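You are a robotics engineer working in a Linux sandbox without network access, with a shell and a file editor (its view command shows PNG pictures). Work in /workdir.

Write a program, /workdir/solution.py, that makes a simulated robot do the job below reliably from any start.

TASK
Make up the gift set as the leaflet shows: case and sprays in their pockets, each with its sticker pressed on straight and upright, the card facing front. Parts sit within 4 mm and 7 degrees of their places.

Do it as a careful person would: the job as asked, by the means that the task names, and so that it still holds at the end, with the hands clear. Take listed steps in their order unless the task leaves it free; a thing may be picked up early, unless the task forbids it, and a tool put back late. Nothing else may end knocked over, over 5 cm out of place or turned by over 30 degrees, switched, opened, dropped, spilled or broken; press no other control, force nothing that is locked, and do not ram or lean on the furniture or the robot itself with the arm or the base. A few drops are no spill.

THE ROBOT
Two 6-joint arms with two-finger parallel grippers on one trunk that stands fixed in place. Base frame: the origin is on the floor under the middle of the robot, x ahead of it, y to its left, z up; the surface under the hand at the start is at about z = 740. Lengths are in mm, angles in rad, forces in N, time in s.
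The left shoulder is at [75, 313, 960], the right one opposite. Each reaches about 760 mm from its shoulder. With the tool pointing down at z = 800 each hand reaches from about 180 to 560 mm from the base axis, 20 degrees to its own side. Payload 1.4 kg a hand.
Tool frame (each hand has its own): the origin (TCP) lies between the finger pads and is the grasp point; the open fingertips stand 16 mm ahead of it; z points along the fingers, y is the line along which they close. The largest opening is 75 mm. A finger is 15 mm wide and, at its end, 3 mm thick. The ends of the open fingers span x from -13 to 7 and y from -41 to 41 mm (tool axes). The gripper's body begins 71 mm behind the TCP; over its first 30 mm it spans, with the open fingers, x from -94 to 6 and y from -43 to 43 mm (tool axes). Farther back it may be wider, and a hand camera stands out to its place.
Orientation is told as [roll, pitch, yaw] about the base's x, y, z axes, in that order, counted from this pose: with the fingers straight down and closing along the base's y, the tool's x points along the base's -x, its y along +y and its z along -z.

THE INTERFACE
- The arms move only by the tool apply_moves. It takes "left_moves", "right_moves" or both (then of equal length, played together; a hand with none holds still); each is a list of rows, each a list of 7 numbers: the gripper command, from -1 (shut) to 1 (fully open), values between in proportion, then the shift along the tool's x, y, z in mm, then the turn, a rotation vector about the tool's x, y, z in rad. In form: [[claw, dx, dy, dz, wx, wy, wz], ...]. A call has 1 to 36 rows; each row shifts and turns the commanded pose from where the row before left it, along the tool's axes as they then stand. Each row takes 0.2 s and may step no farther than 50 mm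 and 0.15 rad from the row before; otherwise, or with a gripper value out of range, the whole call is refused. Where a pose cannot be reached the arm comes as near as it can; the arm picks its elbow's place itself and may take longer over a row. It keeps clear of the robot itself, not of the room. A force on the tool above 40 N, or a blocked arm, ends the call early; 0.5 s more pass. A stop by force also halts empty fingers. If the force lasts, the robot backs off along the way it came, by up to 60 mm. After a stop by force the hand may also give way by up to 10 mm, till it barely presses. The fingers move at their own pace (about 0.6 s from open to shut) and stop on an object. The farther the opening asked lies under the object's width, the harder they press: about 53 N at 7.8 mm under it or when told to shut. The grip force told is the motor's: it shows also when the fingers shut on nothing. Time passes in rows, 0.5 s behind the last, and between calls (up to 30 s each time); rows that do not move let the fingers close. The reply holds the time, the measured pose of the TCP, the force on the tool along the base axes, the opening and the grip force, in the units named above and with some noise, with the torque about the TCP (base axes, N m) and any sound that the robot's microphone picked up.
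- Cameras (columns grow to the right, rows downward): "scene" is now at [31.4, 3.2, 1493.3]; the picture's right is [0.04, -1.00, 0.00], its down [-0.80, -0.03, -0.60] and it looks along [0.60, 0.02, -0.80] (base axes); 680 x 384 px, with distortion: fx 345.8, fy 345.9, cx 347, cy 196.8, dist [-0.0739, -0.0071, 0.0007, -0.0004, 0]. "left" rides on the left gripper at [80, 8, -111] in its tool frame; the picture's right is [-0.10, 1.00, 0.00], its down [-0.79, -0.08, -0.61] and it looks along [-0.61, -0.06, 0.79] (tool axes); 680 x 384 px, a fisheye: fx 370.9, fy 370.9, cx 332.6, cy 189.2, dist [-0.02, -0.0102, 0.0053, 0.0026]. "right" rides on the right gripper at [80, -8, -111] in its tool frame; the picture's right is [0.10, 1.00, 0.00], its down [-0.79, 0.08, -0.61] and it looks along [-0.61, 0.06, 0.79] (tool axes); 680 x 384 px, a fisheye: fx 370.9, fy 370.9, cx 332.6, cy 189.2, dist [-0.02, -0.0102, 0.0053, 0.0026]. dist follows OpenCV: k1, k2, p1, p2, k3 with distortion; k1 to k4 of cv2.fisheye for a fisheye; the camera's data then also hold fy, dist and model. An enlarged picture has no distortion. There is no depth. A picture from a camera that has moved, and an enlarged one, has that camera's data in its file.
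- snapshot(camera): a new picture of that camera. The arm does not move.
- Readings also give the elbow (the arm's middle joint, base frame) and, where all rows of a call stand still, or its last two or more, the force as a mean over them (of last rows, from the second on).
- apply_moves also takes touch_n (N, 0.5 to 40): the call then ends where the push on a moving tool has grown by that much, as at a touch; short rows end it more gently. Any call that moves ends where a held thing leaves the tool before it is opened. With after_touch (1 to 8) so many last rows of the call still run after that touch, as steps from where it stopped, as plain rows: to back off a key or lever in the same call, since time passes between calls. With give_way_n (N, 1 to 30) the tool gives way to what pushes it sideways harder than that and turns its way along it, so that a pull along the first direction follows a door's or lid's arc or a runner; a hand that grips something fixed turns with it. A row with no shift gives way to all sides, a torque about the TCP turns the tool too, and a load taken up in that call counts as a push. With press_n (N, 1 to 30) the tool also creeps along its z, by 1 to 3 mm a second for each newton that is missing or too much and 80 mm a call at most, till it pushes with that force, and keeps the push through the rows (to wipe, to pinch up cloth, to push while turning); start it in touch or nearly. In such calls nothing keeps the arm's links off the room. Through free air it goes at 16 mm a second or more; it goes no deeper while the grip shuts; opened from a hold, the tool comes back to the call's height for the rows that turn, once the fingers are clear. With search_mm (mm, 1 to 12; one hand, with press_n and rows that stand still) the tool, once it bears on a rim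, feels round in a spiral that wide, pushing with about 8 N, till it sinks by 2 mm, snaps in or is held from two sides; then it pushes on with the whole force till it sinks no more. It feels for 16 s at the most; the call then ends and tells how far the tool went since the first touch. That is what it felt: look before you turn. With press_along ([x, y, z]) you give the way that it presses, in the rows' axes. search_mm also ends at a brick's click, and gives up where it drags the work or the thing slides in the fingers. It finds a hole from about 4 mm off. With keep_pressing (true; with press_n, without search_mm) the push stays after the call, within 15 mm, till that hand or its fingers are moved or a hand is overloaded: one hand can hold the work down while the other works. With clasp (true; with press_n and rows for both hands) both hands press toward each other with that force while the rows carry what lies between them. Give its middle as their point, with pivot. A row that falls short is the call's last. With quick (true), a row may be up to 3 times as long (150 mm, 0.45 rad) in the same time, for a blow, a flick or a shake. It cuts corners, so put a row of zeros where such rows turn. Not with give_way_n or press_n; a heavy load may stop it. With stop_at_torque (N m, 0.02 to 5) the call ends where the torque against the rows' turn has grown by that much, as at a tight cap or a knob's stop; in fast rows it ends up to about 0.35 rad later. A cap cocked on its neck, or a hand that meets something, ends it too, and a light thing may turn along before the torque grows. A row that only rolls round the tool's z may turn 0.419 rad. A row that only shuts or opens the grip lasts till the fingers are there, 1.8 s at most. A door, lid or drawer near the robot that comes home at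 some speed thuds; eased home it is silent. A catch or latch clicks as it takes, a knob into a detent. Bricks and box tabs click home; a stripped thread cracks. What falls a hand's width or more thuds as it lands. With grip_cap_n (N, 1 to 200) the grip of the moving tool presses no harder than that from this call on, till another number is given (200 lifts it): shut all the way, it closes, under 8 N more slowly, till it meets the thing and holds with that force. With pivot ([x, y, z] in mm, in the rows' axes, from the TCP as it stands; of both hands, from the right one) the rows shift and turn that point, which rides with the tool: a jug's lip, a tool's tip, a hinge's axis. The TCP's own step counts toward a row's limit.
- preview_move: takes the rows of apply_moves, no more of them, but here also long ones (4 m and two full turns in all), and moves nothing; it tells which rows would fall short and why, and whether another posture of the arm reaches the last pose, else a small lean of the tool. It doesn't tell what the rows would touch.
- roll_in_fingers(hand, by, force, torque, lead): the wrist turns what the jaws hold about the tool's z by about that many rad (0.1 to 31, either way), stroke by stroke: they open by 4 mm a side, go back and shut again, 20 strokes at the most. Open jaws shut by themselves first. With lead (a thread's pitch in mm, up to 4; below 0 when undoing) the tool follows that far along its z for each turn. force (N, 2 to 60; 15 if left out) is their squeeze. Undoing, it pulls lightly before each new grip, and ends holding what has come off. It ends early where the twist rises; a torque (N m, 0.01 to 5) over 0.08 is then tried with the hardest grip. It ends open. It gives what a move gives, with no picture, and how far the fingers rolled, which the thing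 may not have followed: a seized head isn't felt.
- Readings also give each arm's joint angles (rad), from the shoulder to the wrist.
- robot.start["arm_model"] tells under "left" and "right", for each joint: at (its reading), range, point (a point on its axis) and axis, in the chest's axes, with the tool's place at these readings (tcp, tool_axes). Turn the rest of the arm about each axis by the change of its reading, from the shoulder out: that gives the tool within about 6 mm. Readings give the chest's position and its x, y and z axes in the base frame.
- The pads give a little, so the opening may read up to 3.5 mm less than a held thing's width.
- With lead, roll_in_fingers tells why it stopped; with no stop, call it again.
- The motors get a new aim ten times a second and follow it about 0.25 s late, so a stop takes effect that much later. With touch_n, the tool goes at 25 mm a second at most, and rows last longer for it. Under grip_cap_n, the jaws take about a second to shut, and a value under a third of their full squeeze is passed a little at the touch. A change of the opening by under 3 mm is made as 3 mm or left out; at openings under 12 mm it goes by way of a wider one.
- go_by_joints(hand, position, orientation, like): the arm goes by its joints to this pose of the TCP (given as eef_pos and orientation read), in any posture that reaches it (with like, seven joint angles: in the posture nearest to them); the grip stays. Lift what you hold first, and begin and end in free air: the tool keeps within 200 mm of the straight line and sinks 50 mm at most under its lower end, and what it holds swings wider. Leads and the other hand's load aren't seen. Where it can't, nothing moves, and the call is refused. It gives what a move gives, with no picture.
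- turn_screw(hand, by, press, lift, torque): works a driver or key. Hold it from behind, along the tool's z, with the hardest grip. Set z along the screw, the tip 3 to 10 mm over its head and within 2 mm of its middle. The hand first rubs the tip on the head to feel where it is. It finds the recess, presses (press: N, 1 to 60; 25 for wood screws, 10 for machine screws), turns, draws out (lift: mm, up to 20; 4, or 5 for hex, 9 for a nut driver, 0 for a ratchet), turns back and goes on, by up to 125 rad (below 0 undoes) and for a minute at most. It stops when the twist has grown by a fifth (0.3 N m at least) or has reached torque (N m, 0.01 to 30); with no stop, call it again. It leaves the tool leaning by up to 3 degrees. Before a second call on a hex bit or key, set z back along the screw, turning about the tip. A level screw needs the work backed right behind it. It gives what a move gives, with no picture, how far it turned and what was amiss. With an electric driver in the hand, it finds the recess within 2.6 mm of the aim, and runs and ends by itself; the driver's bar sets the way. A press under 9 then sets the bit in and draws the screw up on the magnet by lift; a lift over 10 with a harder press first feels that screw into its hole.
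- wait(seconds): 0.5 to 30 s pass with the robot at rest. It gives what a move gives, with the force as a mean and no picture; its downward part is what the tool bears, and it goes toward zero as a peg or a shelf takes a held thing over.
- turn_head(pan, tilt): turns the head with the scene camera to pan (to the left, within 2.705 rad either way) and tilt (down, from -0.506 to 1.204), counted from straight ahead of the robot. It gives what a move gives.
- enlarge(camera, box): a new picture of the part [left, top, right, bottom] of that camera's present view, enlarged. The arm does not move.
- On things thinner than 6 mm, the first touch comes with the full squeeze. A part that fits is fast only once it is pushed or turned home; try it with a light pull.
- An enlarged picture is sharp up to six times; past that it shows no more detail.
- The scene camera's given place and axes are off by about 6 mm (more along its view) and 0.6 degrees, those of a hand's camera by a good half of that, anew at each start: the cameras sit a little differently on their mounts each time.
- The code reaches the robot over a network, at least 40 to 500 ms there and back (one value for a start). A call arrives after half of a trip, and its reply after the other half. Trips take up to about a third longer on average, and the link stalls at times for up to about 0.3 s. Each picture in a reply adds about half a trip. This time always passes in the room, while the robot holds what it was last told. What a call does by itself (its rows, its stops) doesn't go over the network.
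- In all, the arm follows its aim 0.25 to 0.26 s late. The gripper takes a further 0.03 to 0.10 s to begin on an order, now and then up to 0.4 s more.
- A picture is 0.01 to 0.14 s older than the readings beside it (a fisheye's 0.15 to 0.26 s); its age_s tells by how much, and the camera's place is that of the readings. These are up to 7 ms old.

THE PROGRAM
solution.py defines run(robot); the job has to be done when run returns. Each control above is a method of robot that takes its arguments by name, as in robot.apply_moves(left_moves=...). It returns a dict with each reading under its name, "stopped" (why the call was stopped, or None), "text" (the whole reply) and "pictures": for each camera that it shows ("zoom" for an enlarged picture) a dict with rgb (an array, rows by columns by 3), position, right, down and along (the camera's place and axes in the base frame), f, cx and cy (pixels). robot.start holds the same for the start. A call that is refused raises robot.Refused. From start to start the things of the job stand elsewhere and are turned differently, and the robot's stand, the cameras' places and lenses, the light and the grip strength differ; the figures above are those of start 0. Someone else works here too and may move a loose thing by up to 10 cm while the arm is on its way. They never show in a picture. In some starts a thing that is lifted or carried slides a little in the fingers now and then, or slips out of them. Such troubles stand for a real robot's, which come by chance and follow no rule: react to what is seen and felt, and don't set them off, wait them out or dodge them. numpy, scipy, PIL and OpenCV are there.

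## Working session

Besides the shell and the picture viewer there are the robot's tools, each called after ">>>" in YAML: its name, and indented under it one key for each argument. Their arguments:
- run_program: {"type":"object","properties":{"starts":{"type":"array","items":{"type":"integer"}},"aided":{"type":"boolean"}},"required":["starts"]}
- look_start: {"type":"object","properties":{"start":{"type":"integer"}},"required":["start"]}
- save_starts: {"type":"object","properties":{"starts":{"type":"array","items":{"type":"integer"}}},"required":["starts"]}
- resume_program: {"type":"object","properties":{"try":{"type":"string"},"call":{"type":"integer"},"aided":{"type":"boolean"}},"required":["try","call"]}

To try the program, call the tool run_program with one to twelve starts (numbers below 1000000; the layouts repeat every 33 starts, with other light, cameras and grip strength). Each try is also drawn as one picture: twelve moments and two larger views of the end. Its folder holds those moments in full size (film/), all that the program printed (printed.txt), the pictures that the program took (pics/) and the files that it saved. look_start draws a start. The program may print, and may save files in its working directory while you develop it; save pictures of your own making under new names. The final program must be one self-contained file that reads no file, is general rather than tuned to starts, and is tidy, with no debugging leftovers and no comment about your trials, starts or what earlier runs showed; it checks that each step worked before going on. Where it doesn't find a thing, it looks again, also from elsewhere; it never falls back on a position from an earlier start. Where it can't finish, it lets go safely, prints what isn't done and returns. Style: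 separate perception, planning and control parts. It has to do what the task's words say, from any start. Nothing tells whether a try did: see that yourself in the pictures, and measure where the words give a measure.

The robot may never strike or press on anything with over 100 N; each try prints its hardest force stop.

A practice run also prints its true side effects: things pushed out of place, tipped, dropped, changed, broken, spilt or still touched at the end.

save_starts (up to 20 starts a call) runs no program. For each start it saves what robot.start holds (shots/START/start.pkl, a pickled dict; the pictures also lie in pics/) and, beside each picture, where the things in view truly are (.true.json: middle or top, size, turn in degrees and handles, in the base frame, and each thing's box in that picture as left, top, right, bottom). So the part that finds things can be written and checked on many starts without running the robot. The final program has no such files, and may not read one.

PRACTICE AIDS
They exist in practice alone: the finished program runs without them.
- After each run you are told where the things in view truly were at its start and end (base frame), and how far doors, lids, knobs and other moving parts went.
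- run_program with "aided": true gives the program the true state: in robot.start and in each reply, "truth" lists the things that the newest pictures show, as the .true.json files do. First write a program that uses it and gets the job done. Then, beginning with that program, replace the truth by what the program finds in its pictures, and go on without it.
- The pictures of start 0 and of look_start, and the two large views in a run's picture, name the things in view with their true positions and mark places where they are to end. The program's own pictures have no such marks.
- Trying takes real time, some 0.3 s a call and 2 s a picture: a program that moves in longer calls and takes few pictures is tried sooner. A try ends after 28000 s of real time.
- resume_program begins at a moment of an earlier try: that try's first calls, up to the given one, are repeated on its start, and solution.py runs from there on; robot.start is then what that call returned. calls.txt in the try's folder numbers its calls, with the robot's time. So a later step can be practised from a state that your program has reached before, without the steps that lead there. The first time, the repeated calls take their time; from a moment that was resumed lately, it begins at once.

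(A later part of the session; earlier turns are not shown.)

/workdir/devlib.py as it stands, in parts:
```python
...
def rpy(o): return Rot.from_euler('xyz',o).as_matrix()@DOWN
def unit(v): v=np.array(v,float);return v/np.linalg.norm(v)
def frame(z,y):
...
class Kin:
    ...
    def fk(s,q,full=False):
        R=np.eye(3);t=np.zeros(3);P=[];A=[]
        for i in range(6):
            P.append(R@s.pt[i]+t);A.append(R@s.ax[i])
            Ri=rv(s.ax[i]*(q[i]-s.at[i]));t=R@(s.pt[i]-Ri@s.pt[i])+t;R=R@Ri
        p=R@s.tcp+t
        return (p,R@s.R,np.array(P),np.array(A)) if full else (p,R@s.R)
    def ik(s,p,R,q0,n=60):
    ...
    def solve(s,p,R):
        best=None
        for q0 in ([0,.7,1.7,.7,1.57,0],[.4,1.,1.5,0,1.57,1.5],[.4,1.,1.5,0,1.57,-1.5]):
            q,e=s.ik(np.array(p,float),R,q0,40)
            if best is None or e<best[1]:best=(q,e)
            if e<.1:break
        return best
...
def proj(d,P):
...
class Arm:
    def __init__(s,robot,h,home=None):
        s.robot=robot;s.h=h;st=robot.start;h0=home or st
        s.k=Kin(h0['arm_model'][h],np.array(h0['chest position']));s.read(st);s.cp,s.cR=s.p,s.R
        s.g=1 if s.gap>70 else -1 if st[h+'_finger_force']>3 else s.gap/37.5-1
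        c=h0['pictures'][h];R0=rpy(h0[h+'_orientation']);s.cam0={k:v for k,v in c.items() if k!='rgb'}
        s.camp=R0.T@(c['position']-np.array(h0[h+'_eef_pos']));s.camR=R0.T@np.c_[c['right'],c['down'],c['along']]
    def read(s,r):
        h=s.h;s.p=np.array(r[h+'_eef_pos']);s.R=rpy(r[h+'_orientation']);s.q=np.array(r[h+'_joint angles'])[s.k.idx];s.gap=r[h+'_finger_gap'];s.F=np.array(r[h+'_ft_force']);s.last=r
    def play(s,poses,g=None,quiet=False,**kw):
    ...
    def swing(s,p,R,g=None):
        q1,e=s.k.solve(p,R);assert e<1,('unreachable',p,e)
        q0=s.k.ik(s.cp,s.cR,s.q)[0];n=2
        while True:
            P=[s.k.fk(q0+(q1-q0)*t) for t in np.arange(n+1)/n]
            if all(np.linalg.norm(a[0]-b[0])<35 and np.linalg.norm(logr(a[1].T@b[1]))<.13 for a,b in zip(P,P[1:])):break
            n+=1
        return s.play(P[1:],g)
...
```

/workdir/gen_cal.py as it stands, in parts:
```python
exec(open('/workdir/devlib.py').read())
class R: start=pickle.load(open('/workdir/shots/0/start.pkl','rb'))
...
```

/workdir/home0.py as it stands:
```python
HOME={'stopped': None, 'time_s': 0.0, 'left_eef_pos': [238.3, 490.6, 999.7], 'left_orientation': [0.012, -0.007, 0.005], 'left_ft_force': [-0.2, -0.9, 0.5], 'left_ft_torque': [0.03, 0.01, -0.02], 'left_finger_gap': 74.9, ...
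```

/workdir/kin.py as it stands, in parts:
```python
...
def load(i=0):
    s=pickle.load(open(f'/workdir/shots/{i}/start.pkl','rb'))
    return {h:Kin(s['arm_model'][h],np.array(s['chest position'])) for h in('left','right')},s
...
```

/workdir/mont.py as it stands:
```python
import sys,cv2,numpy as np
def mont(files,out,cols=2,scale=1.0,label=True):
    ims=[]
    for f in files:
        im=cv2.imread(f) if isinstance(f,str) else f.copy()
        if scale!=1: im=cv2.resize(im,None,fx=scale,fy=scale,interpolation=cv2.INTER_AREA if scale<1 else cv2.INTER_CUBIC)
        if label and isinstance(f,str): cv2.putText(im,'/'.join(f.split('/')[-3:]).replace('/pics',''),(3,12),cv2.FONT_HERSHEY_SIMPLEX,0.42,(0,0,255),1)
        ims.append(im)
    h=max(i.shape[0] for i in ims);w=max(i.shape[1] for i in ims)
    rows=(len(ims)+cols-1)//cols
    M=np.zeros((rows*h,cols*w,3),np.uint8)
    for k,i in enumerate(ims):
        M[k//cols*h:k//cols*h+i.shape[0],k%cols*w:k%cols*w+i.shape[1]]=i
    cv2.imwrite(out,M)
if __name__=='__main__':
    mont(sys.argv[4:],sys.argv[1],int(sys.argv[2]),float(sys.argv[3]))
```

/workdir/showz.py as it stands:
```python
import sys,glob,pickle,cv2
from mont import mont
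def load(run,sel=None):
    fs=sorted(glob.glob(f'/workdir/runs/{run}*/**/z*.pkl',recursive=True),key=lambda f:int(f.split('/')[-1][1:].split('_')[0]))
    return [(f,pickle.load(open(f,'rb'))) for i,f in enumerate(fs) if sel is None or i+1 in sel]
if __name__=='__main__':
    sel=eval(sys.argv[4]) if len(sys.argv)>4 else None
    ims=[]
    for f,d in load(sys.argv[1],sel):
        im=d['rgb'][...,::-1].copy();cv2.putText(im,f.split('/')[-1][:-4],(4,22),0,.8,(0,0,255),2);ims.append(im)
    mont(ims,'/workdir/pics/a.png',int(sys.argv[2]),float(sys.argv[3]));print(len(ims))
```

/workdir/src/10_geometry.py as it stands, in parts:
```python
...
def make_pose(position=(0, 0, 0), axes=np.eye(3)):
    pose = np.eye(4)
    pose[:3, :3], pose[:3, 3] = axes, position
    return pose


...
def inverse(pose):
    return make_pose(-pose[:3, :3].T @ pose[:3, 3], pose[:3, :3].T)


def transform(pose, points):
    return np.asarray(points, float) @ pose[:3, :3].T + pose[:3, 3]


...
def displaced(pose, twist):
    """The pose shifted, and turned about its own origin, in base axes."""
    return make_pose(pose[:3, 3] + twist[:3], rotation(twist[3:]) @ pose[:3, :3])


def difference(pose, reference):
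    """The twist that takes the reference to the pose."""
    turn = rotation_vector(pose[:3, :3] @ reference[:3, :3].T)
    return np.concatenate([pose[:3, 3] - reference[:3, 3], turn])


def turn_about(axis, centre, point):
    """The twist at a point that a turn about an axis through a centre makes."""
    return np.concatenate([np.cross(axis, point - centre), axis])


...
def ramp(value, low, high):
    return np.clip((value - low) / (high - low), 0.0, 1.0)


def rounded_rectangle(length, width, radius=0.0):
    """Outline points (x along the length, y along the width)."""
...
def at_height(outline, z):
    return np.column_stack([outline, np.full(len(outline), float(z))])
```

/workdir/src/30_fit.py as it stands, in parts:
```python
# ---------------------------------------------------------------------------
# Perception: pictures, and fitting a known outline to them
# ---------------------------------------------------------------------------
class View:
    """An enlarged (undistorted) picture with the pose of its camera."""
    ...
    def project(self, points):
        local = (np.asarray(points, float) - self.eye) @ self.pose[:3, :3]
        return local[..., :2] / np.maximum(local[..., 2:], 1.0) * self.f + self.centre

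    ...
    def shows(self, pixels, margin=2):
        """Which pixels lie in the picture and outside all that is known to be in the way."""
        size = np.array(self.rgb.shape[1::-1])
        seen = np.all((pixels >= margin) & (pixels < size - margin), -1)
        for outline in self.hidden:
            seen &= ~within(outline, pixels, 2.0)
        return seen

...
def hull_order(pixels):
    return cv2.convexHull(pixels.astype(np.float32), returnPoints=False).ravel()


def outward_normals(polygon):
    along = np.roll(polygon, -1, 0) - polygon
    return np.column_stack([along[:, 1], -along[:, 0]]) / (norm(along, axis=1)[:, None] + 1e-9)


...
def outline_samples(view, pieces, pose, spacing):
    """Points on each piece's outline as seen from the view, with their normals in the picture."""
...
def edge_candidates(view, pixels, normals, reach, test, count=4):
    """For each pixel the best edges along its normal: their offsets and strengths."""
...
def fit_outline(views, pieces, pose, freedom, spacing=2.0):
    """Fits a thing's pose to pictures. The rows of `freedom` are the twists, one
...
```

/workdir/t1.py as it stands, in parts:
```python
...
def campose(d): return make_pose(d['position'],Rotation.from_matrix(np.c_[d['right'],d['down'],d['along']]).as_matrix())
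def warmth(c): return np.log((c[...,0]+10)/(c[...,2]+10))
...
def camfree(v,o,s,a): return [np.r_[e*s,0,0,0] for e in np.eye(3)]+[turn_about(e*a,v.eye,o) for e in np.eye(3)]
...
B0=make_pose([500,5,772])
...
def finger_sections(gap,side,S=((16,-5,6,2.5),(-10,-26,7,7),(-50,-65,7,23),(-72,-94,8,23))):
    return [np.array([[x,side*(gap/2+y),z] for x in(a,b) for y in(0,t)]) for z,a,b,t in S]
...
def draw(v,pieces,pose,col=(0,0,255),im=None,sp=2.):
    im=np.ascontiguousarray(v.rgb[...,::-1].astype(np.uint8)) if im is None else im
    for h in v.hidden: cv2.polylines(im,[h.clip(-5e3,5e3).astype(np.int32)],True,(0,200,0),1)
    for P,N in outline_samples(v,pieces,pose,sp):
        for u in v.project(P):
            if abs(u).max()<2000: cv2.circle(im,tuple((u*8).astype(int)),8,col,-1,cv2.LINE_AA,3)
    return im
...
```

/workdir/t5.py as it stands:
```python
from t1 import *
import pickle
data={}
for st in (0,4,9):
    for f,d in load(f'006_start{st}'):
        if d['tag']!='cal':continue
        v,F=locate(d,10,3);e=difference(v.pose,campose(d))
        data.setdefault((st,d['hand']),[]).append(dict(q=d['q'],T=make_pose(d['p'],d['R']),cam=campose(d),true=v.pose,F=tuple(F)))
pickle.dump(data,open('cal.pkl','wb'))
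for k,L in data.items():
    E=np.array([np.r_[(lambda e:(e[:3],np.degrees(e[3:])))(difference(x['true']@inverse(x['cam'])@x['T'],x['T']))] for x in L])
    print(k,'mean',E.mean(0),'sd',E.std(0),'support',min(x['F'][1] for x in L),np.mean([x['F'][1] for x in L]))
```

View /workdir/pics/a.png

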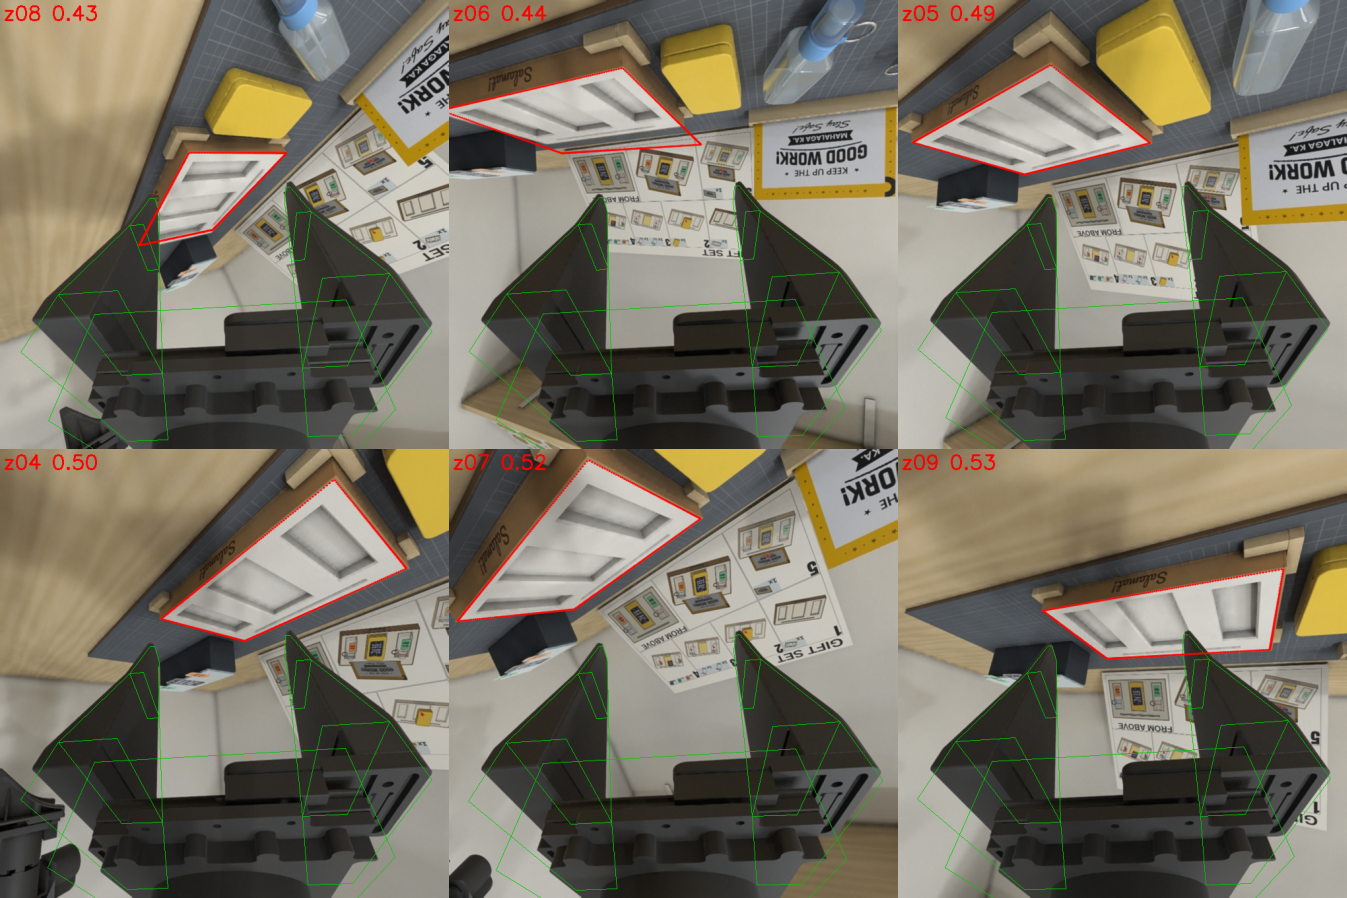

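```bash
cd /workdir; cat >> t1.py <<'E'
def rim(i,o): return ramp(i[...,2]/(o[...,2]+5),1.25,1.6)*ramp(warmth(i),.5,.35)*(.55+.45*ramp(warmth(o)-warmth(i),.05,.2))
def slot(i,o): return .5*ramp(o[...,2]/(i[...,2]+5),1.0,1.15)*ramp(warmth(i),.45,.3)
BOX=[Piece(at_height(rounded_rectangle(154,232),0),rim),Piece(at_height(rounded_rectangle(4,163)+[62.5,0],-1),slot)]
E
python3 t5.py; cat > t6.py <<'E'
from t1 import *
import pickle,sys
exec(open('devlib.py').read().split('LOG=[]')[0].replace('def unit','def unit_'))
from scipy.optimize import least_squares
data=pickle.load(open('cal.pkl','rb'))
def grav(k,q):
    p,R,P,A=k.fk(q,True)
    M=[(1,(P[1]+P[2])/2,.4),(1,P[2],.9),(2,(P[2]+P[3])/2,.4),(2,P[3],.45),(3,P[4],.4),(4,P[5],.4),(5,p+R@[-35,0,-85],.7)]
    t=np.zeros(6)
    for j,c,m in M:
        for i in range(j+1): t[i]+=A[i]@np.cross((c-P[i])/1000,[0,0,-9.81*m])
    return t
for key,L in data.items():
    s=pickle.load(open(f'runs/006_start{key[0]}/start.pkl','rb'));k=Kin(s['arm_model'][key[1]],np.array(s['chest position']))
    Q=np.array([k.ik(x['T'][:3,3],x['T'][:3,:3],x['q'])[0] for x in L]);G=np.array([grav(k,q) for q in Q])
    D=np.sign(np.diff(Q,axis=0,prepend=Q[:1]))
    Js=[]
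    for q in Q:
        p,R,P,A=k.fk(q,True);Js.append(np.vstack([np.cross(A,B0[:3,3]-P).T,A.T]))
    for name,feats in (('off',[]),('grav',[(G,.01)]),('grav+sgn',[(G,.01),(np.tanh(G/.1),.01)]),('grav+dir',[(G,.01),(D,.01)]),('all',[(G,.01),(np.tanh(G/.1),.01),(D,.01)]),('gain',[(G,.01),(D,.01),(Q-Q.mean(0),.02)])):
        As=[];bs=[];Ws=[]
        for i,l in enumerate(L):
            C=l['cam'][:3,:3];c=l['cam'][:3,3]
            mount=np.array([np.r_[a*2,0,0,0] for a in l['T'][:3,:3].T]+[turn_about(a*.004,c,B0[:3,3]) for a in l['T'][:3,:3].T]).T
            As.append(np.hstack([mount,Js[i]*.03]+[Js[i]*f[i]*sd for f,sd in feats]))
            bs.append(-difference(l['F'][0],B0));Ws.append(np.linalg.inv(np.linalg.cholesky(l['F'][3]*4+np.diag([.3]*3+[.002]*3)**2)))
        w=np.ones(len(L))
        for it in range(8):
            A=np.vstack([W@a*x for W,a,x in zip(Ws,As,w)]);b=np.concatenate([W@a*x for W,a,x in zip(Ws,bs,w)])
            x=np.linalg.solve(A.T@A+np.eye(A.shape[1]),A.T@b);r=np.array([b_-a@x for a,b_ in zip(As,bs)]);chi=np.array([norm(W@e)/6**.5 for W,e in zip(Ws,r)]);w=1/np.sqrt(1+(chi/3)**2)
        r[:,3:]=np.degrees(r[:,3:])
        print(key,name.ljust(9),'chi %.2f'%np.median(chi),np.median(abs(r),0)*1.48,'cam',(x[:3]*2).round(1),'off',(x[6:12]*30).round().astype(int),*[(x[12+6*j:18+6*j]*sd*1000).round(1) for j,(f,sd) in enumerate(feats)])
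print(G.mean(0),G.std(0))
E
python3 t6.py
```

```text
(0, 'left') mean [ 0.22 -3.95  3.8  -0.58 -2.12  1.45] sd [2.05 2.47 2.89 0.71 0.67 0.54] support 0.8226415094339623 0.9226505108206289
(0, 'right') mean [ 0.36 -0.46  1.07 -0.74 -0.8   0.59] sd [1.86 2.55 1.41 0.3  0.38 0.33] support 0.75139146567718 0.961974792059511
(4, 'left') mean [ 0.17  1.98 -2.93  0.78  0.8  -0.61] sd [2.98 3.5  1.54 0.45 0.47 0.61] support 0.7672727272727272 0.935342812937982
(4, 'right') mean [-0.51 -0.78 -1.38 -1.23 -0.61  0.23] sd [1.94 2.85 1.56 0.31 0.35 0.4 ] support 0.7841328413284133 0.9614390571503492
(9, 'left') mean [ 1.52 -0.64  0.08  2.66 -1.56 -1.35] sd [2.03 1.46 1.34 0.31 0.26 0.76] support 0.6992481203007519 0.9254254848901646
(9, 'right') mean [  3.44  -4.2  -13.87  -2.76   2.1   -1.35] sd [3.09 6.56 3.36 0.73 0.7  0.24] support 0.6240208877284595 0.9418681063247459
(0, 'left') off       chi 3.62 [2.56 2.92 1.37 0.58 0.6  0.53] cam [ 0.5 -0.2 -3.2] off [ 10  -2   3 -24  15  29]
(0, 'left') grav      chi 2.92 [2.38 2.55 0.97 0.23 0.45 0.45] cam [-1.7 -0.  -0.5] off [ 16 -37  47 -31  24  33] [ 0.   1.8 -4.5  5.  19.8 12.4]
(0, 'left') grav+sgn  chi 2.45 [2.29 2.56 0.96 0.26 0.46 0.47] cam [-1.5 -0.1 -0.3] off [ 15 -35  42 -30  24  33] [ 0.   2.  -4.6  7.1 10.7  3.2] [ 0.  -3.9  4.6 -1.7  1.7 31. ]
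(0, 'left') grav+dir  chi 2.31 [1.55 1.02 1.39 0.36 0.52 0.41] cam [-1.1 -0.8 -0.9] off [ 12 -31  15 -32  21  29] [ 0.   1.6  1.   3.  17.8  6. ] [-4.8 -0.2 -0.2 -2.9 -2.9 -6. ]
(0, 'left') all       chi 1.90 [1.48 0.91 1.35 0.26 0.45 0.43] cam [-1.3 -0.6 -0.3] off [ 13 -29  26 -34  21  30] [ 0.   1.6 -1.2 -0.   3.7  1.3] [ 0.  -3.3  2.8  5.2  3.6 12.6] [-4.7 -0.4 -1.1 -4.  -2.5 -5.6]
(0, 'left') gain      chi 2.27 [1.59 0.65 1.08 0.41 0.26 0.45] cam [-2.  -0.8 -2.2] off [ 12  -1  21 -38  20  28] [  0.   -2.4   3.1 -10.8   3.6   2.2] [-4.9 -0.9 -0.6 -2.4 -2.8 -5.8] [ -1.6   3.  -26.1 -27.3  -6.6  -3.1]
(0, 'right') off       chi 2.27 [1.89 2.35 1.74 0.23 0.42 0.41] cam [-0.9 -1.1 -3.8] off [  5   3   1  -5  14 -12]
(0, 'right') grav      chi 2.08 [1.75 1.64 1.87 0.22 0.45 0.4 ] cam [-0.9 -0.8 -0.1] off [  4 -20  16  -7  13 -13] [ 0.   1.4 -2.5 14.4  4.2 -0.6]
(0, 'right') grav+sgn  chi 2.09 [1.76 1.62 1.9  0.22 0.42 0.4 ] cam [-0.9 -0.8 -0.4] off [  4 -15  13  -7  13 -13] [ 0.   1.3 -2.5 13.8 13.5 -0.1] [ 0.  -1.7  1.5  0.  -2.2 -1.1]
(0, 'right') grav+dir  chi 1.43 [1.33 1.04 1.27 0.25 0.42 0.25] cam [-0.6 -1.5 -1.8] off [  6  -7  -1  -6  15 -12] [ 0.   0.8  0.1  7.8  9.9 -1.5] [-3.7 -1.1 -1.2 -2.2 -2.4 -3. ]
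(0, 'right') all       chi 1.43 [1.28 1.05 1.31 0.26 0.41 0.26] cam [-0.6 -1.5 -1.8] off [  6  -7  -1  -9  15 -12] [ 0.   0.8 -0.   7.7 11.5 -0.3] [ 0.  -0.7 -0.1  3.9 -0.3 -2.8] [-3.7 -1.1 -1.2 -2.2 -2.4 -3.1]
(0, 'right') gain      chi 1.03 [0.92 0.62 0.93 0.18 0.32 0.24] cam [-0.4 -1.6 -3.8] off [  7  -1  15 -18  16 -11] [ 0.   0.6 -2.3 14.1  4.  -2.3] [-2.4 -1.  -1.3 -2.2 -1.3 -3.8] [-16.7 -11.   -8.    4.2 -17.3   0.8]
(4, 'left') off       chi 4.35 [3.01 4.11 1.81 0.58 0.31 0.58] cam [-1.3 -0.4 -2.7] off [ -3   8   0   9   4 -11]
(4, 'left') grav      chi 3.98 [2.78 4.72 1.36 0.53 0.4  0.57] cam [-0.6 -0.7  0.9] off [ -4  -9   5   8   1 -12] [ 0.   0.8 -1.2 13.2  2.2  8.2]
(4, 'left') grav+sgn  chi 3.42 [3.5  4.5  1.73 0.43 0.49 0.64] cam [-0.3 -0.9  0. ] off [ -5  -5 -15  11   1 -11] [ 0.   0.9  2.3 15.7 18.1  2.6] [ 0.  -0.6 -1.7 -7.  -5.9 26.7]
(4, 'left') grav+dir  chi 2.32 [1.58 2.21 1.3  0.25 0.32 0.61] cam [ 0.5 -1.8  0.2] off [ -6   3 -36  13  -1 -15] [ 0.   0.4  4.9  7.9 -2.3 -0.8] [ -8.1  -0.4  -1.   -4.   -4.1 -10.4]
(4, 'left') all       chi 2.17 [1.46 2.05 1.16 0.23 0.31 0.55] cam [ 0.3 -1.7 -0.4] off [ -6   7 -27  12  -1 -15] [ 0.   0.1  3.9  2.9  8.2 -0.1] [ 0.   0.8 -3.   4.3 -2.8  0.1] [ -8.3  -0.6  -1.6  -5.1  -4.1 -10.4]
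(4, 'left') gain      chi 1.91 [1.48 1.48 0.97 0.34 0.27 0.39] cam [ 1.5 -0.9 -1.5] off [ -6   2 -45  22   0 -16] [ 0.   1.4  5.6 -4.9  1.5 -6.6] [-6.  -1.2 -1.3 -3.1 -3.3 -8.7] [-20.1 -19.6  -9.  -17.1  -9.1  -5. ]
(4, 'right') off       chi 3.09 [2.28 3.71 1.98 0.27 0.48 0.44] cam [-0.3  0.1 -1.4] off [ 4 -2  6 -3 15 -9]
(4, 'right') grav      chi 2.95 [2.07 3.77 1.93 0.35 0.61 0.45] cam [-0.1  0.5  1.5] off [  2 -17  13  -2  13 -11] [ 0.   1.1 -1.9 13.7 -3.   1.8]
(4, 'right') grav+sgn  chi 2.89 [2.11 3.34 1.92 0.28 0.68 0.47] cam [0.3 0.6 0.7] off [  2  -9   6  -3  12 -12] [ 0.   0.8 -1.5 11.4 21.1  0.5] [ 0.  -1.   0.7  2.7 -6.   5.1]
(4, 'right') grav+dir  chi 1.68 [1.24 1.69 1.06 0.27 0.47 0.28] cam [ 0.2 -0.4 -1.7] off [  5  -1 -12  -3  17  -8] [ 0.   0.4  2.   3.8 14.9 -4.3] [-6.  -1.3 -0.8 -1.5 -2.5 -5.9]
(4, 'right') all       chi 1.74 [1.13 1.64 1.1  0.27 0.46 0.28] cam [ 0.2 -0.4 -1.9] off [ 5  0 -9 -9 17 -8] [ 0.   0.4  1.7  3.4 21.3 -1. ] [ 0.  -0.  -1.   6.3 -1.3 -9.5] [-6.  -1.3 -0.8 -1.5 -2.5 -6.5]
(4, 'right') gain      chi 1.70 [0.95 1.3  1.24 0.37 0.42 0.26] cam [ 0.3 -0.5 -3.4] off [  6  48 -12 -17  19  -7] [ 0.  -4.7  2.9  9.9  8.5 -3.2] [-4.1 -1.  -0.7 -1.6 -1.  -6.9] [-16.8  23.9 -12.1   1.3 -16.5   1.4]
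(9, 'left') off       chi 2.36 [2.08 1.89 1.71 0.3  0.34 0.23] cam [-0.6 -0.1 -1.2] off [ 17   0  -1  -1  42 -31]
(9, 'left') grav      chi 1.72 [2.01 1.71 1.07 0.3  0.41 0.18] cam [ 0.3 -0.6 -0.8] off [ 14  -1 -16  -3  37 -32] [  0.    0.3   1.8   6.3 -16.2   3.5]
(9, 'left') grav+sgn  chi 1.72 [1.96 1.72 1.11 0.31 0.4  0.22] cam [ 0.3 -0.6 -0.7] off [ 14  -1 -16  -2  37 -32] [  0.    0.3   1.9   7.  -17.7   0.7] [ 0.  -0.1 -1.8 -0.7  0.3  6.3]
(9, 'left') grav+dir  chi 1.33 [1.04 0.82 1.1  0.33 0.36 0.19] cam [ 1.  -0.5 -1.2] off [ 14   5 -27  -2  36 -33] [  0.    0.4   2.8   6.5 -16.    2.4] [-3.8 -1.5 -1.5 -0.9 -2.3 -2. ]
(9, 'left') all       chi 1.31 [0.91 0.68 1.03 0.35 0.33 0.19] cam [ 0.8 -0.5 -1. ] off [ 14   3 -16  -4  37 -33] [  0.    0.3   1.5   4.5 -23.5   0.4] [ 0.   0.4 -1.8  3.2  1.9  3.7] [-3.9 -1.3 -1.8 -1.5 -2.2 -2. ]
(9, 'left') gain      chi 1.26 [1.11 0.78 1.19 0.34 0.35 0.18] cam [ 1.3 -0.3 -1.6] off [ 14   1 -27   0  38 -34] [ 0.   1.   2.5  3.8 -1.3 -1.6] [-3.2 -1.7 -1.8 -0.9 -2.2 -1.3] [-6.  -7.2 -1.1 -2.8  4.9 -3. ]
(9, 'right') off       chi 4.14 [3.55 4.34 3.52 0.48 0.36 0.39] cam [-3.1 -0.7  6.2] off [ -4  23 -16  40  28  13]
(9, 'right') grav      chi 2.31 [1.52 2.23 1.78 0.54 0.59 0.13] cam [ 0.   1.9 10.8] off [-13  47 -44  56  15   5] [  0.   -1.5  -0.6  17.8 -49.9  -4.3]
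(9, 'right') grav+sgn  chi 2.24 [1.26 2.16 1.64 0.65 0.55 0.24] cam [0.5 2.  9. ] off [-13  55 -45  53  13   5] [ 0.  -2.2 -0.6 13.3 -3.3 -0.9] [  0.    6.1  -5.    6.2 -11.   -9.2]
(9, 'right') grav+dir  chi 1.92 [1.02 1.58 1.17 0.51 0.42 0.34] cam [0.8 1.9 7.9] off [-12  65 -67  58  15   6] [  0.   -2.2   2.4   9.4 -40.8  -4.5] [-5.2 -0.5  0.4 -0.  -3.  -1.7]
(9, 'right') all       chi 1.89 [1.2  1.71 1.31 0.53 0.45 0.3 ] cam [1.1 2.1 6.6] off [-13  67 -63  51  14   6] [ 0.  -2.6  2.2  6.7 -6.7 -1. ] [ 0.   7.4 -7.   9.5 -8.2 -9.4] [-5.1 -0.4  0.5  0.  -3.2 -1.5]
(9, 'right') gain      chi 1.76 [0.95 1.49 1.15 0.49 0.4  0.4 ] cam [1.8 1.7 4.5] off [-11 100 -92  58  18   8] [ 0.  -4.7  5.4  4.3  7.7 -8. ] [-3.8 -0.5  0.5  0.  -3.2 -1.2] [-17.1  14.1  -0.5   2.4  26.1  -1.8]
[ 0.    9.03  5.82  0.8  -0.02  0.  ] [0.   1.99 0.26 0.36 0.11 0.02]
```

```bash
cd /workdir
sed -i 's/^LOG=\[\]/LOG=[]\n_print=print\ndef print(*a):\n    with open("log.txt","a") as f:_print(*a,file=f)/' devlib.py
cat > exp.py <<'E'
def run(robot):
    a=Arm(robot,'left');rng=np.random.default_rng(0);D=[]
    for p0,R0 in (([480,5,850],rpy([0,-.45,0])),([470,-110,850],rpy([0,-.75,0]))):
        a.swing(p0,R0);qc=a.k.ik(a.cp,a.cR,a.q)[0]
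        for sg in (1,-1,1):
            for i in range(14 if sg==1 and not D else 22):
                qc=qc+sg*np.array([.001,.002,.002,.002,.0015,.0015]);a.play([a.k.fk(qc)],quiet=True)
                D.append((qc.copy(),a.k.ik(a.p,a.R,a.q)[0],a.q,a.F))
    pickle.dump(D,open('D.pkl','wb'))
E
cat devlib.py exp.py > solution.py
```

```text
(no output)
```

>>> run_program:
  starts: [4]

```text
start 4: the program ran to its end; ended at 104 s after 126 calls; force stops 0; side effects: none; picture: runs/007_start4/film.png
truly, at the start (base frame, mm): yellow mask case middle [490.0, 192.0, 759.0], turned -88.0 degrees; pink pocket spray middle [499.0, 347.0, 765.0], turned -95.0 degrees; blue pocket spray middle [496.0, 269.0, 765.0], turned -86.0 degrees; navy sticker middle [556.0, -260.0, 814.0], turned -90.0 degrees; green sticker middle [543.0, -320.0, 814.0], turned -90.0 degrees; orange sticker middle [543.0, -200.0, 814.0], turned -90.0 degrees; yellow greeting card middle [628.0, 290.0, 811.0], turned -90.0 degrees; pen pot middle [-15.0, 630.0, 799.0], turned 180.0 degrees; sticker peel block middle [572.0, -260.0, 781.0], turned -90.0 degrees
truly, at the end (base frame, mm): yellow mask case middle [490.0, 192.0, 759.0], turned -88.0 degrees; pink pocket spray middle [499.0, 347.0, 765.0], turned -95.0 degrees; blue pocket spray middle [496.0, 269.0, 765.0], turned -86.0 degrees; navy sticker middle [556.0, -260.0, 814.0], turned -90.0 degrees; green sticker middle [543.0, -320.0, 814.0], turned -90.0 degrees; orange sticker middle [543.0, -200.0, 814.0], turned -90.0 degrees; yellow greeting card middle [628.0, 290.0, 811.0], turned -90.0 degrees; gift box middle [500.0, 5.0, 760.0], turned -90.0 degrees; gift set board middle [545.0, 5.0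, 753.0], turned -90.0 degrees; sticker peel block middle [572.0, -260.0, 781.0], turned -90.0 degrees; gift set leaflet middle [809.0, 10.0, 873.0], turned -89.0 degrees
```

```bash
cd /workdir; cat > t8.py <<'E'
import pickle,numpy as np,cv2,glob
D=pickle.load(open(sorted(glob.glob('runs/007*/D.pkl'))[-1],'rb'))
im=np.full((800,1350,3),255,np.uint8)
for r,S in enumerate((D[:58],D[58:])):
    qc=np.array([d[0] for d in S]);q=np.array([d[2] for d in S])
    for j in range(6):
        o=qc[:,j].mean();P=np.c_[(qc[:,j]-o)*4000+112+225*j,-(q[:,j]-o)*4000+200+400*r].astype(np.int32)
        cv2.line(im,(12+225*j,300+400*r),(212+225*j,100+400*r),(200,200,200));cv2.polylines(im,[P],False,(255,0,0))
        for p in P:cv2.circle(im,tuple(p),2,(0,0,255),-1)
cv2.imwrite('pics/a.png',im)
E
python3 t8.py
```

```text
(no output)
```

View /workdir/pics/a.png

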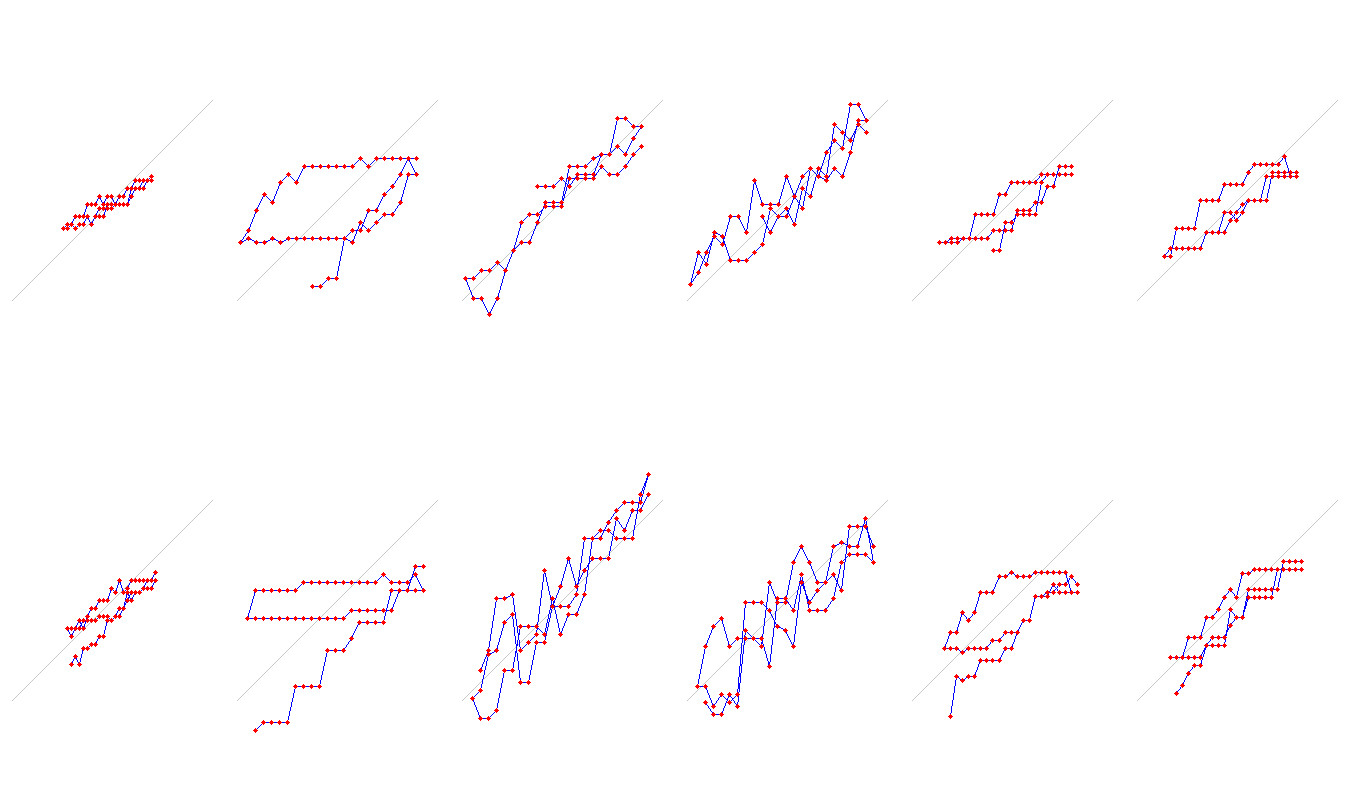

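```bash
cd /workdir
cat > t9.py <<'E'
from t1 import *
from scipy.optimize import least_squares
# outer edge of the +x face of each finger, back-projected on plane x=7, per picture
def dark(i,o): return ramp(o.sum(-1)/(i.sum(-1)+10),1.15,1.5)
o=[]
for st in (0,4,9):
    for f,d in load(f'006_start{st}'):
        if d['tag']=='cal':continue
        v=View(d,inverse(make_pose(d['p'],d['R']))@campose(d))
        P=[]
        for s in(-1,1):
            F=finger_sections(d['gap'],s);P+=[Piece(np.vstack(p),dark,True) for p in zip(F[:2],F[1:3])]
        Fi=fit_outline([v],P,np.eye(4),camfree(v,np.zeros(3),2.5,.004),1.)
        e=difference(Fi.pose,np.eye(4));print(st,d['hand'],d['tag'],d['gap'],'%.2f'%Fi.support,e[:3],np.degrees(e[3:]),v.eye,d['f'])
        if st==4:o.append(draw(v,P,Fi.pose,sp=1.5)[100:500])
mont(o,'pics/a.png',2)
E
python3 t9.py
```

```text
0 left open 74.9 0.45 [ 2.3  -0.07 -1.38] [ 0.02  0.45 -0.08] [  79.86    8.19 -110.36] 588.8
0 left shut 0.0 0.53 [-0.36 -0.53 -0.69] [ 0.08 -0.56  0.09] [  79.49    8.15 -110.26] 588.8
0 right open 74.9 0.46 [0.94 1.51 1.18] [ 0.25  0.4  -0.06] [  80.77   -7.82 -110.75] 588.8
0 right shut 0.0 0.51 [ 2.43  1.68 -5.45] [-0.01 -0.84  0.12] [  80.54   -7.38 -111.02] 588.8
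4 left open 75.0 0.47 [-1.22  1.5  -0.88] [-0.52  0.14  0.15] [  80.81    8.3  -110.92] 588.8
4 left shut 0.0 0.54 [-3.91  1.27  0.05] [-0.36 -0.8   0.2 ] [  80.57    8.27 -110.77] 588.8
4 right open 75.0 0.51 [-1.58  0.66 -0.56] [0.1  0.21 0.03] [  80.67   -8.14 -111.24] 588.8
4 right shut 0.0 0.48 [-3.18  1.21 -1.93] [-0.18 -0.72  0.01] [  80.46   -8.01 -111.33] 588.8
9 left open 75.1 0.47 [-0.79 -0.17 -0.01] [-0.    0.28 -0.06] [  80.66    8.51 -110.35] 588.8
9 left shut 0.0 0.55 [-2.15 -0.25 -1.54] [ 0.18 -0.85  0.1 ] [  80.66    8.49 -110.56] 588.8
9 right open 75.1 0.59 [-1.36 -1.25 -7.09] [0.01 0.37 0.11] [  81.05   -8.12 -111.2 ] 588.8
9 right shut 0.0 0.53 [-4.19 -1.38 -7.  ] [-0.21 -0.86 -0.02] [  80.74   -8.3  -111.04] 588.8
```

View /workdir/pics/a.png

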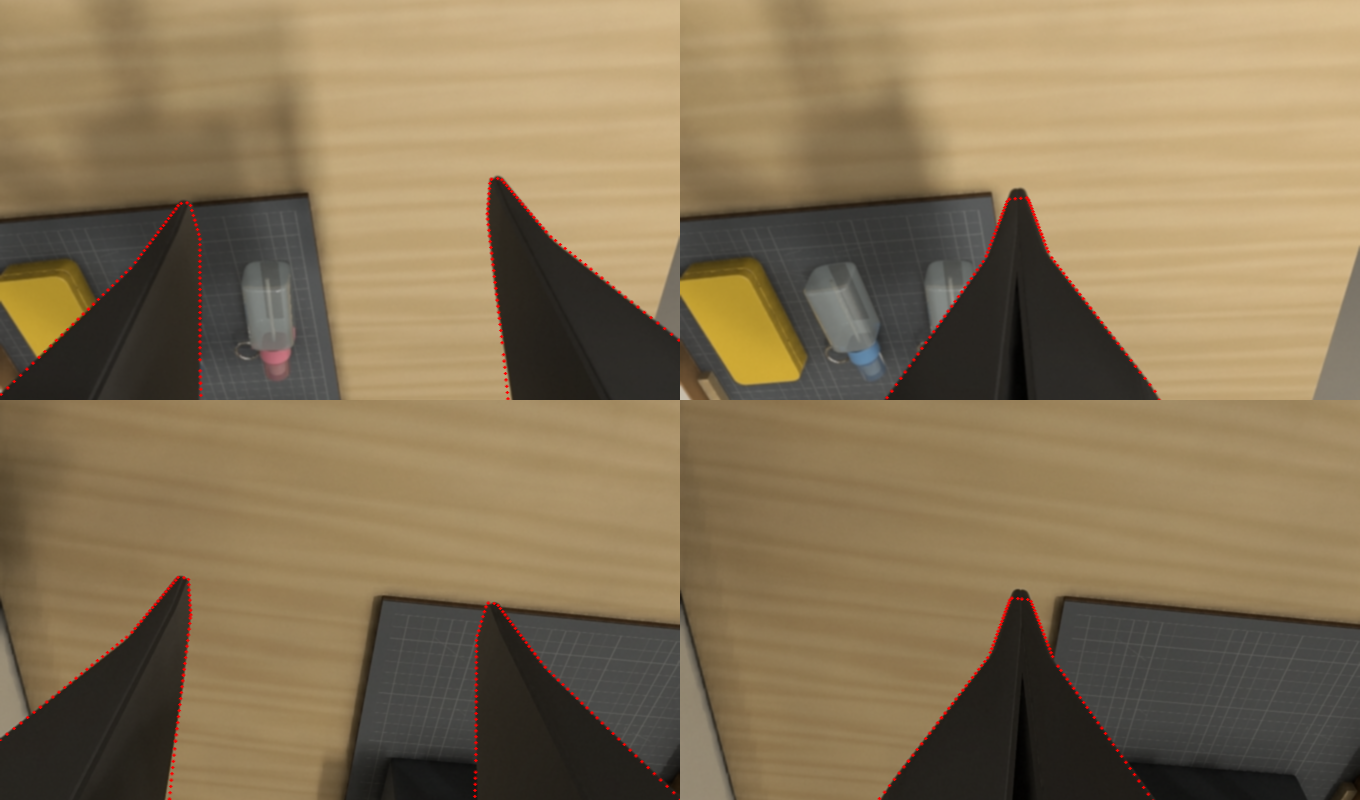

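```bash
cd /workdir; cat > t10.py <<'E'
from t1 import *
from scipy.optimize import least_squares
import pickle,viz
def dark(i,o): return ramp(o.sum(-1)/(i.sum(-1)+10),1.15,1.5)
def pieces(S,gap):
    P=[]
    for s in(-1,1):
        F=finger_sections(gap,s,S);P+=[Piece(np.vstack(F[:-1]),dark,True),Piece(np.vstack(F[-2:]),dark,True)]
    return P
S=np.array([(16,-3,4,1.5),(14,-6.5,6,2.5),(-10,-26,7,7),(-48,-64,7,22)],float)
V=[]
for st in (0,4,9):
    for f,d in load(f'006_start{st}'):
        if d['tag']!='cal': V.append(((st,d['hand']),View(d,inverse(make_pose(d['p'],d['R']))@campose(d)),d['gap']))
keys=sorted({k for k,_,_ in V});M={}
for k,v,g in V:
    if g>50:M[k]=difference(fit_outline([v],pieces(S,g),np.eye(4),camfree(v,np.zeros(3),2.5,.002),1.).pose,np.eye(4))
def sd(poly,px): n=outward_normals(poly);return (px@n.T-(poly*n).sum(1)).max(1)
for rg in (10,6,4,3):
    pts=[]
    for k,v,g in V:
        P=pieces(S,g);T=displaced(np.eye(4),M[k]);L=[]
        for j,(p,n) in enumerate(outline_samples(v,P,T,.5)):
            if j%2:p,n=p[::4],n[::4]
            u=v.project(p);o,s=edge_candidates(v,u,n,rg,dark,1);ok=(s[:,0]>.4)&v.shows(u)&(u[:,1]<470);L.append((u+o*n)[ok])
        pts.append(np.vstack(L))
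    def res(x):
        S2=x[:16].reshape(4,4);r=[]
        for (k,v,g),px in zip(V,pts):
            T=displaced(np.eye(4),x[16+6*keys.index(k):][:6]);D=[]
            for p in pieces(S2,g):u=v.project(transform(T,p.corners));D.append(sd(u[hull_order(u)],px))
            r.append(np.min(D,0))
        m=x[16:].reshape(-1,6)
        return np.concatenate(r+[(x[:16]-S0.ravel())*.3,[(x[0]-16)*30],(m[:,:3]/2.5).ravel(),(m[:,3:]/.004).ravel()])
    if rg==10:S0=S.copy()
    o=least_squares(res,np.r_[S.ravel(),np.ravel([M[k] for k in keys])],loss='soft_l1',f_scale=.5,x_scale=np.r_[[1]*16,([1]*3+[.005]*3)*6],diff_step=None,max_nfev=15)
    S=o.x[:16].reshape(4,4);M={k:o.x[16+6*i:][:6] for i,k in enumerate(keys)};print(np.median(abs(o.fun)),S.round(1).tolist())
for k in keys:print(k,M[k][:3],np.degrees(M[k][3:]))
E_=[]
for i in range(20):
    s=pickle.load(open(f'shots/{i}/start.pkl','rb'))
    for h in('left','right'):
        c=s['pictures'][h];T=make_pose(s[h+'_eef_pos'],Rotation.from_euler('xyz',s[h+'_orientation']).as_matrix()@TOOL_DOWN)
        a,b=np.meshgrid(np.arange(680.),np.arange(460.));C=campose(c)
        uv=viz.proj(c,transform(C,np.stack([(a-340)/590,(b-300)/590,a*0+1],-1)*100)).astype(np.float32)
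        v=View(dict(rgb=cv2.remap(c['rgb'],uv,None,cv2.INTER_CUBIC),f=590,cx=340,cy=300),inverse(T)@C)
        F=fit_outline([v],pieces(S,s[h+'_finger_gap']),np.eye(4),camfree(v,np.zeros(3),3,.004),1.);e=difference(F.pose,np.eye(4));E_.append(np.r_[e[:3],np.degrees(e[3:]),F.support,v.eye])
E_=np.array(E_);print(E_[::2].mean(0),E_[1::2].mean(0),E_.std(0),abs(E_).max(0),sep='\n')
for k,v,g in V:
    F=fit_outline([v],pieces(S,g),np.eye(4),camfree(v,np.zeros(3),3,.004),1.);e=difference(F.pose,np.eye(4));print(k,g,(e-M[k])[:3],'%.2f'%F.support)
E
python3 t10.py
```

```text
0.22673621426675084 [[16.7, -4.3, 5.8, 1.4], [12.7, -9.6, 8.2, 1.6], [-14.1, -28.9, 8.4, 6.3], [-49.8, -63.9, 9.0, 20.6]]
0.20406767052372743 [[16.0, -4.4, 5.4, 1.4], [11.7, -10.0, 8.2, 1.6], [-14.8, -28.8, 8.2, 6.3], [-50.5, -63.9, 8.9, 20.6]]
0.19909762888602245 [[16.0, -4.7, 5.0, 1.4], [11.8, -10.3, 7.9, 1.6], [-14.8, -29.1, 7.9, 6.3], [-50.1, -63.8, 8.6, 20.4]]
0.19533411933650768 [[16.0, -4.7, 5.0, 1.4], [11.8, -10.3, 7.8, 1.6], [-14.8, -29.1, 7.9, 6.3], [-50.3, -63.8, 8.6, 20.5]]
(0, 'left') [ 2.81  0.03 -0.69] [ 0.03  0.09 -0.21]
(0, 'right') [1.67 1.51 1.31] [0.17 0.07 0.14]
(4, 'left') [-0.75  1.74  0.34] [-0.45 -0.09  0.3 ]
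(4, 'right') [-0.8   0.67 -0.46] [ 0.01 -0.22  0.26]
(9, 'left') [-0.21  0.08  0.82] [0.22 0.04 0.24]
(9, 'right') [-0.64 -1.64 -6.85] [-0.6  -0.09 -0.64]
[   0.61   -0.18    0.57    0.17    0.02    0.03    0.88   80.47    7.76 -110.35]
[   1.75   -1.     -2.97   -0.07    0.01    0.08    0.88   80.43   -7.84 -110.95]
[2.77 1.84 4.16 0.2  0.14 0.15 0.04 0.44 7.81 0.38]
[  5.99   5.    10.74   0.45   0.32   0.37   0.94  81.39   8.49 111.41]
(0, 'left') 74.9 [ 0.09  0.02 -0.28] 0.49
(0, 'left') 0.0 [ 1.98  0.22 -3.55] 0.53
(0, 'right') 74.9 [ 0.03 -0.09 -0.05] 0.50
(0, 'right') 0.0 [ 0.93 -0.07 -1.78] 0.46
(4, 'left') 75.0 [ 0.18 -0.05 -0.51] 0.51
(4, 'left') 0.0 [ 1.94  0.15 -3.25] 0.53
(4, 'right') 75.0 [ 0.07 -0.09 -0.25] 0.53
(4, 'right') 0.0 [ 0.38  0.02 -0.65] 0.47
(9, 'left') 75.1 [ 0.15 -0.1  -0.38] 0.50
(9, 'left') 0.0 [ 2.45  0.33 -4.2 ] 0.54
(9, 'right') 75.1 [ 0.09  0.27 -0.1 ] 0.62
(9, 'right') 0.0 [-0.71 -0.12  0.98] 0.49
```

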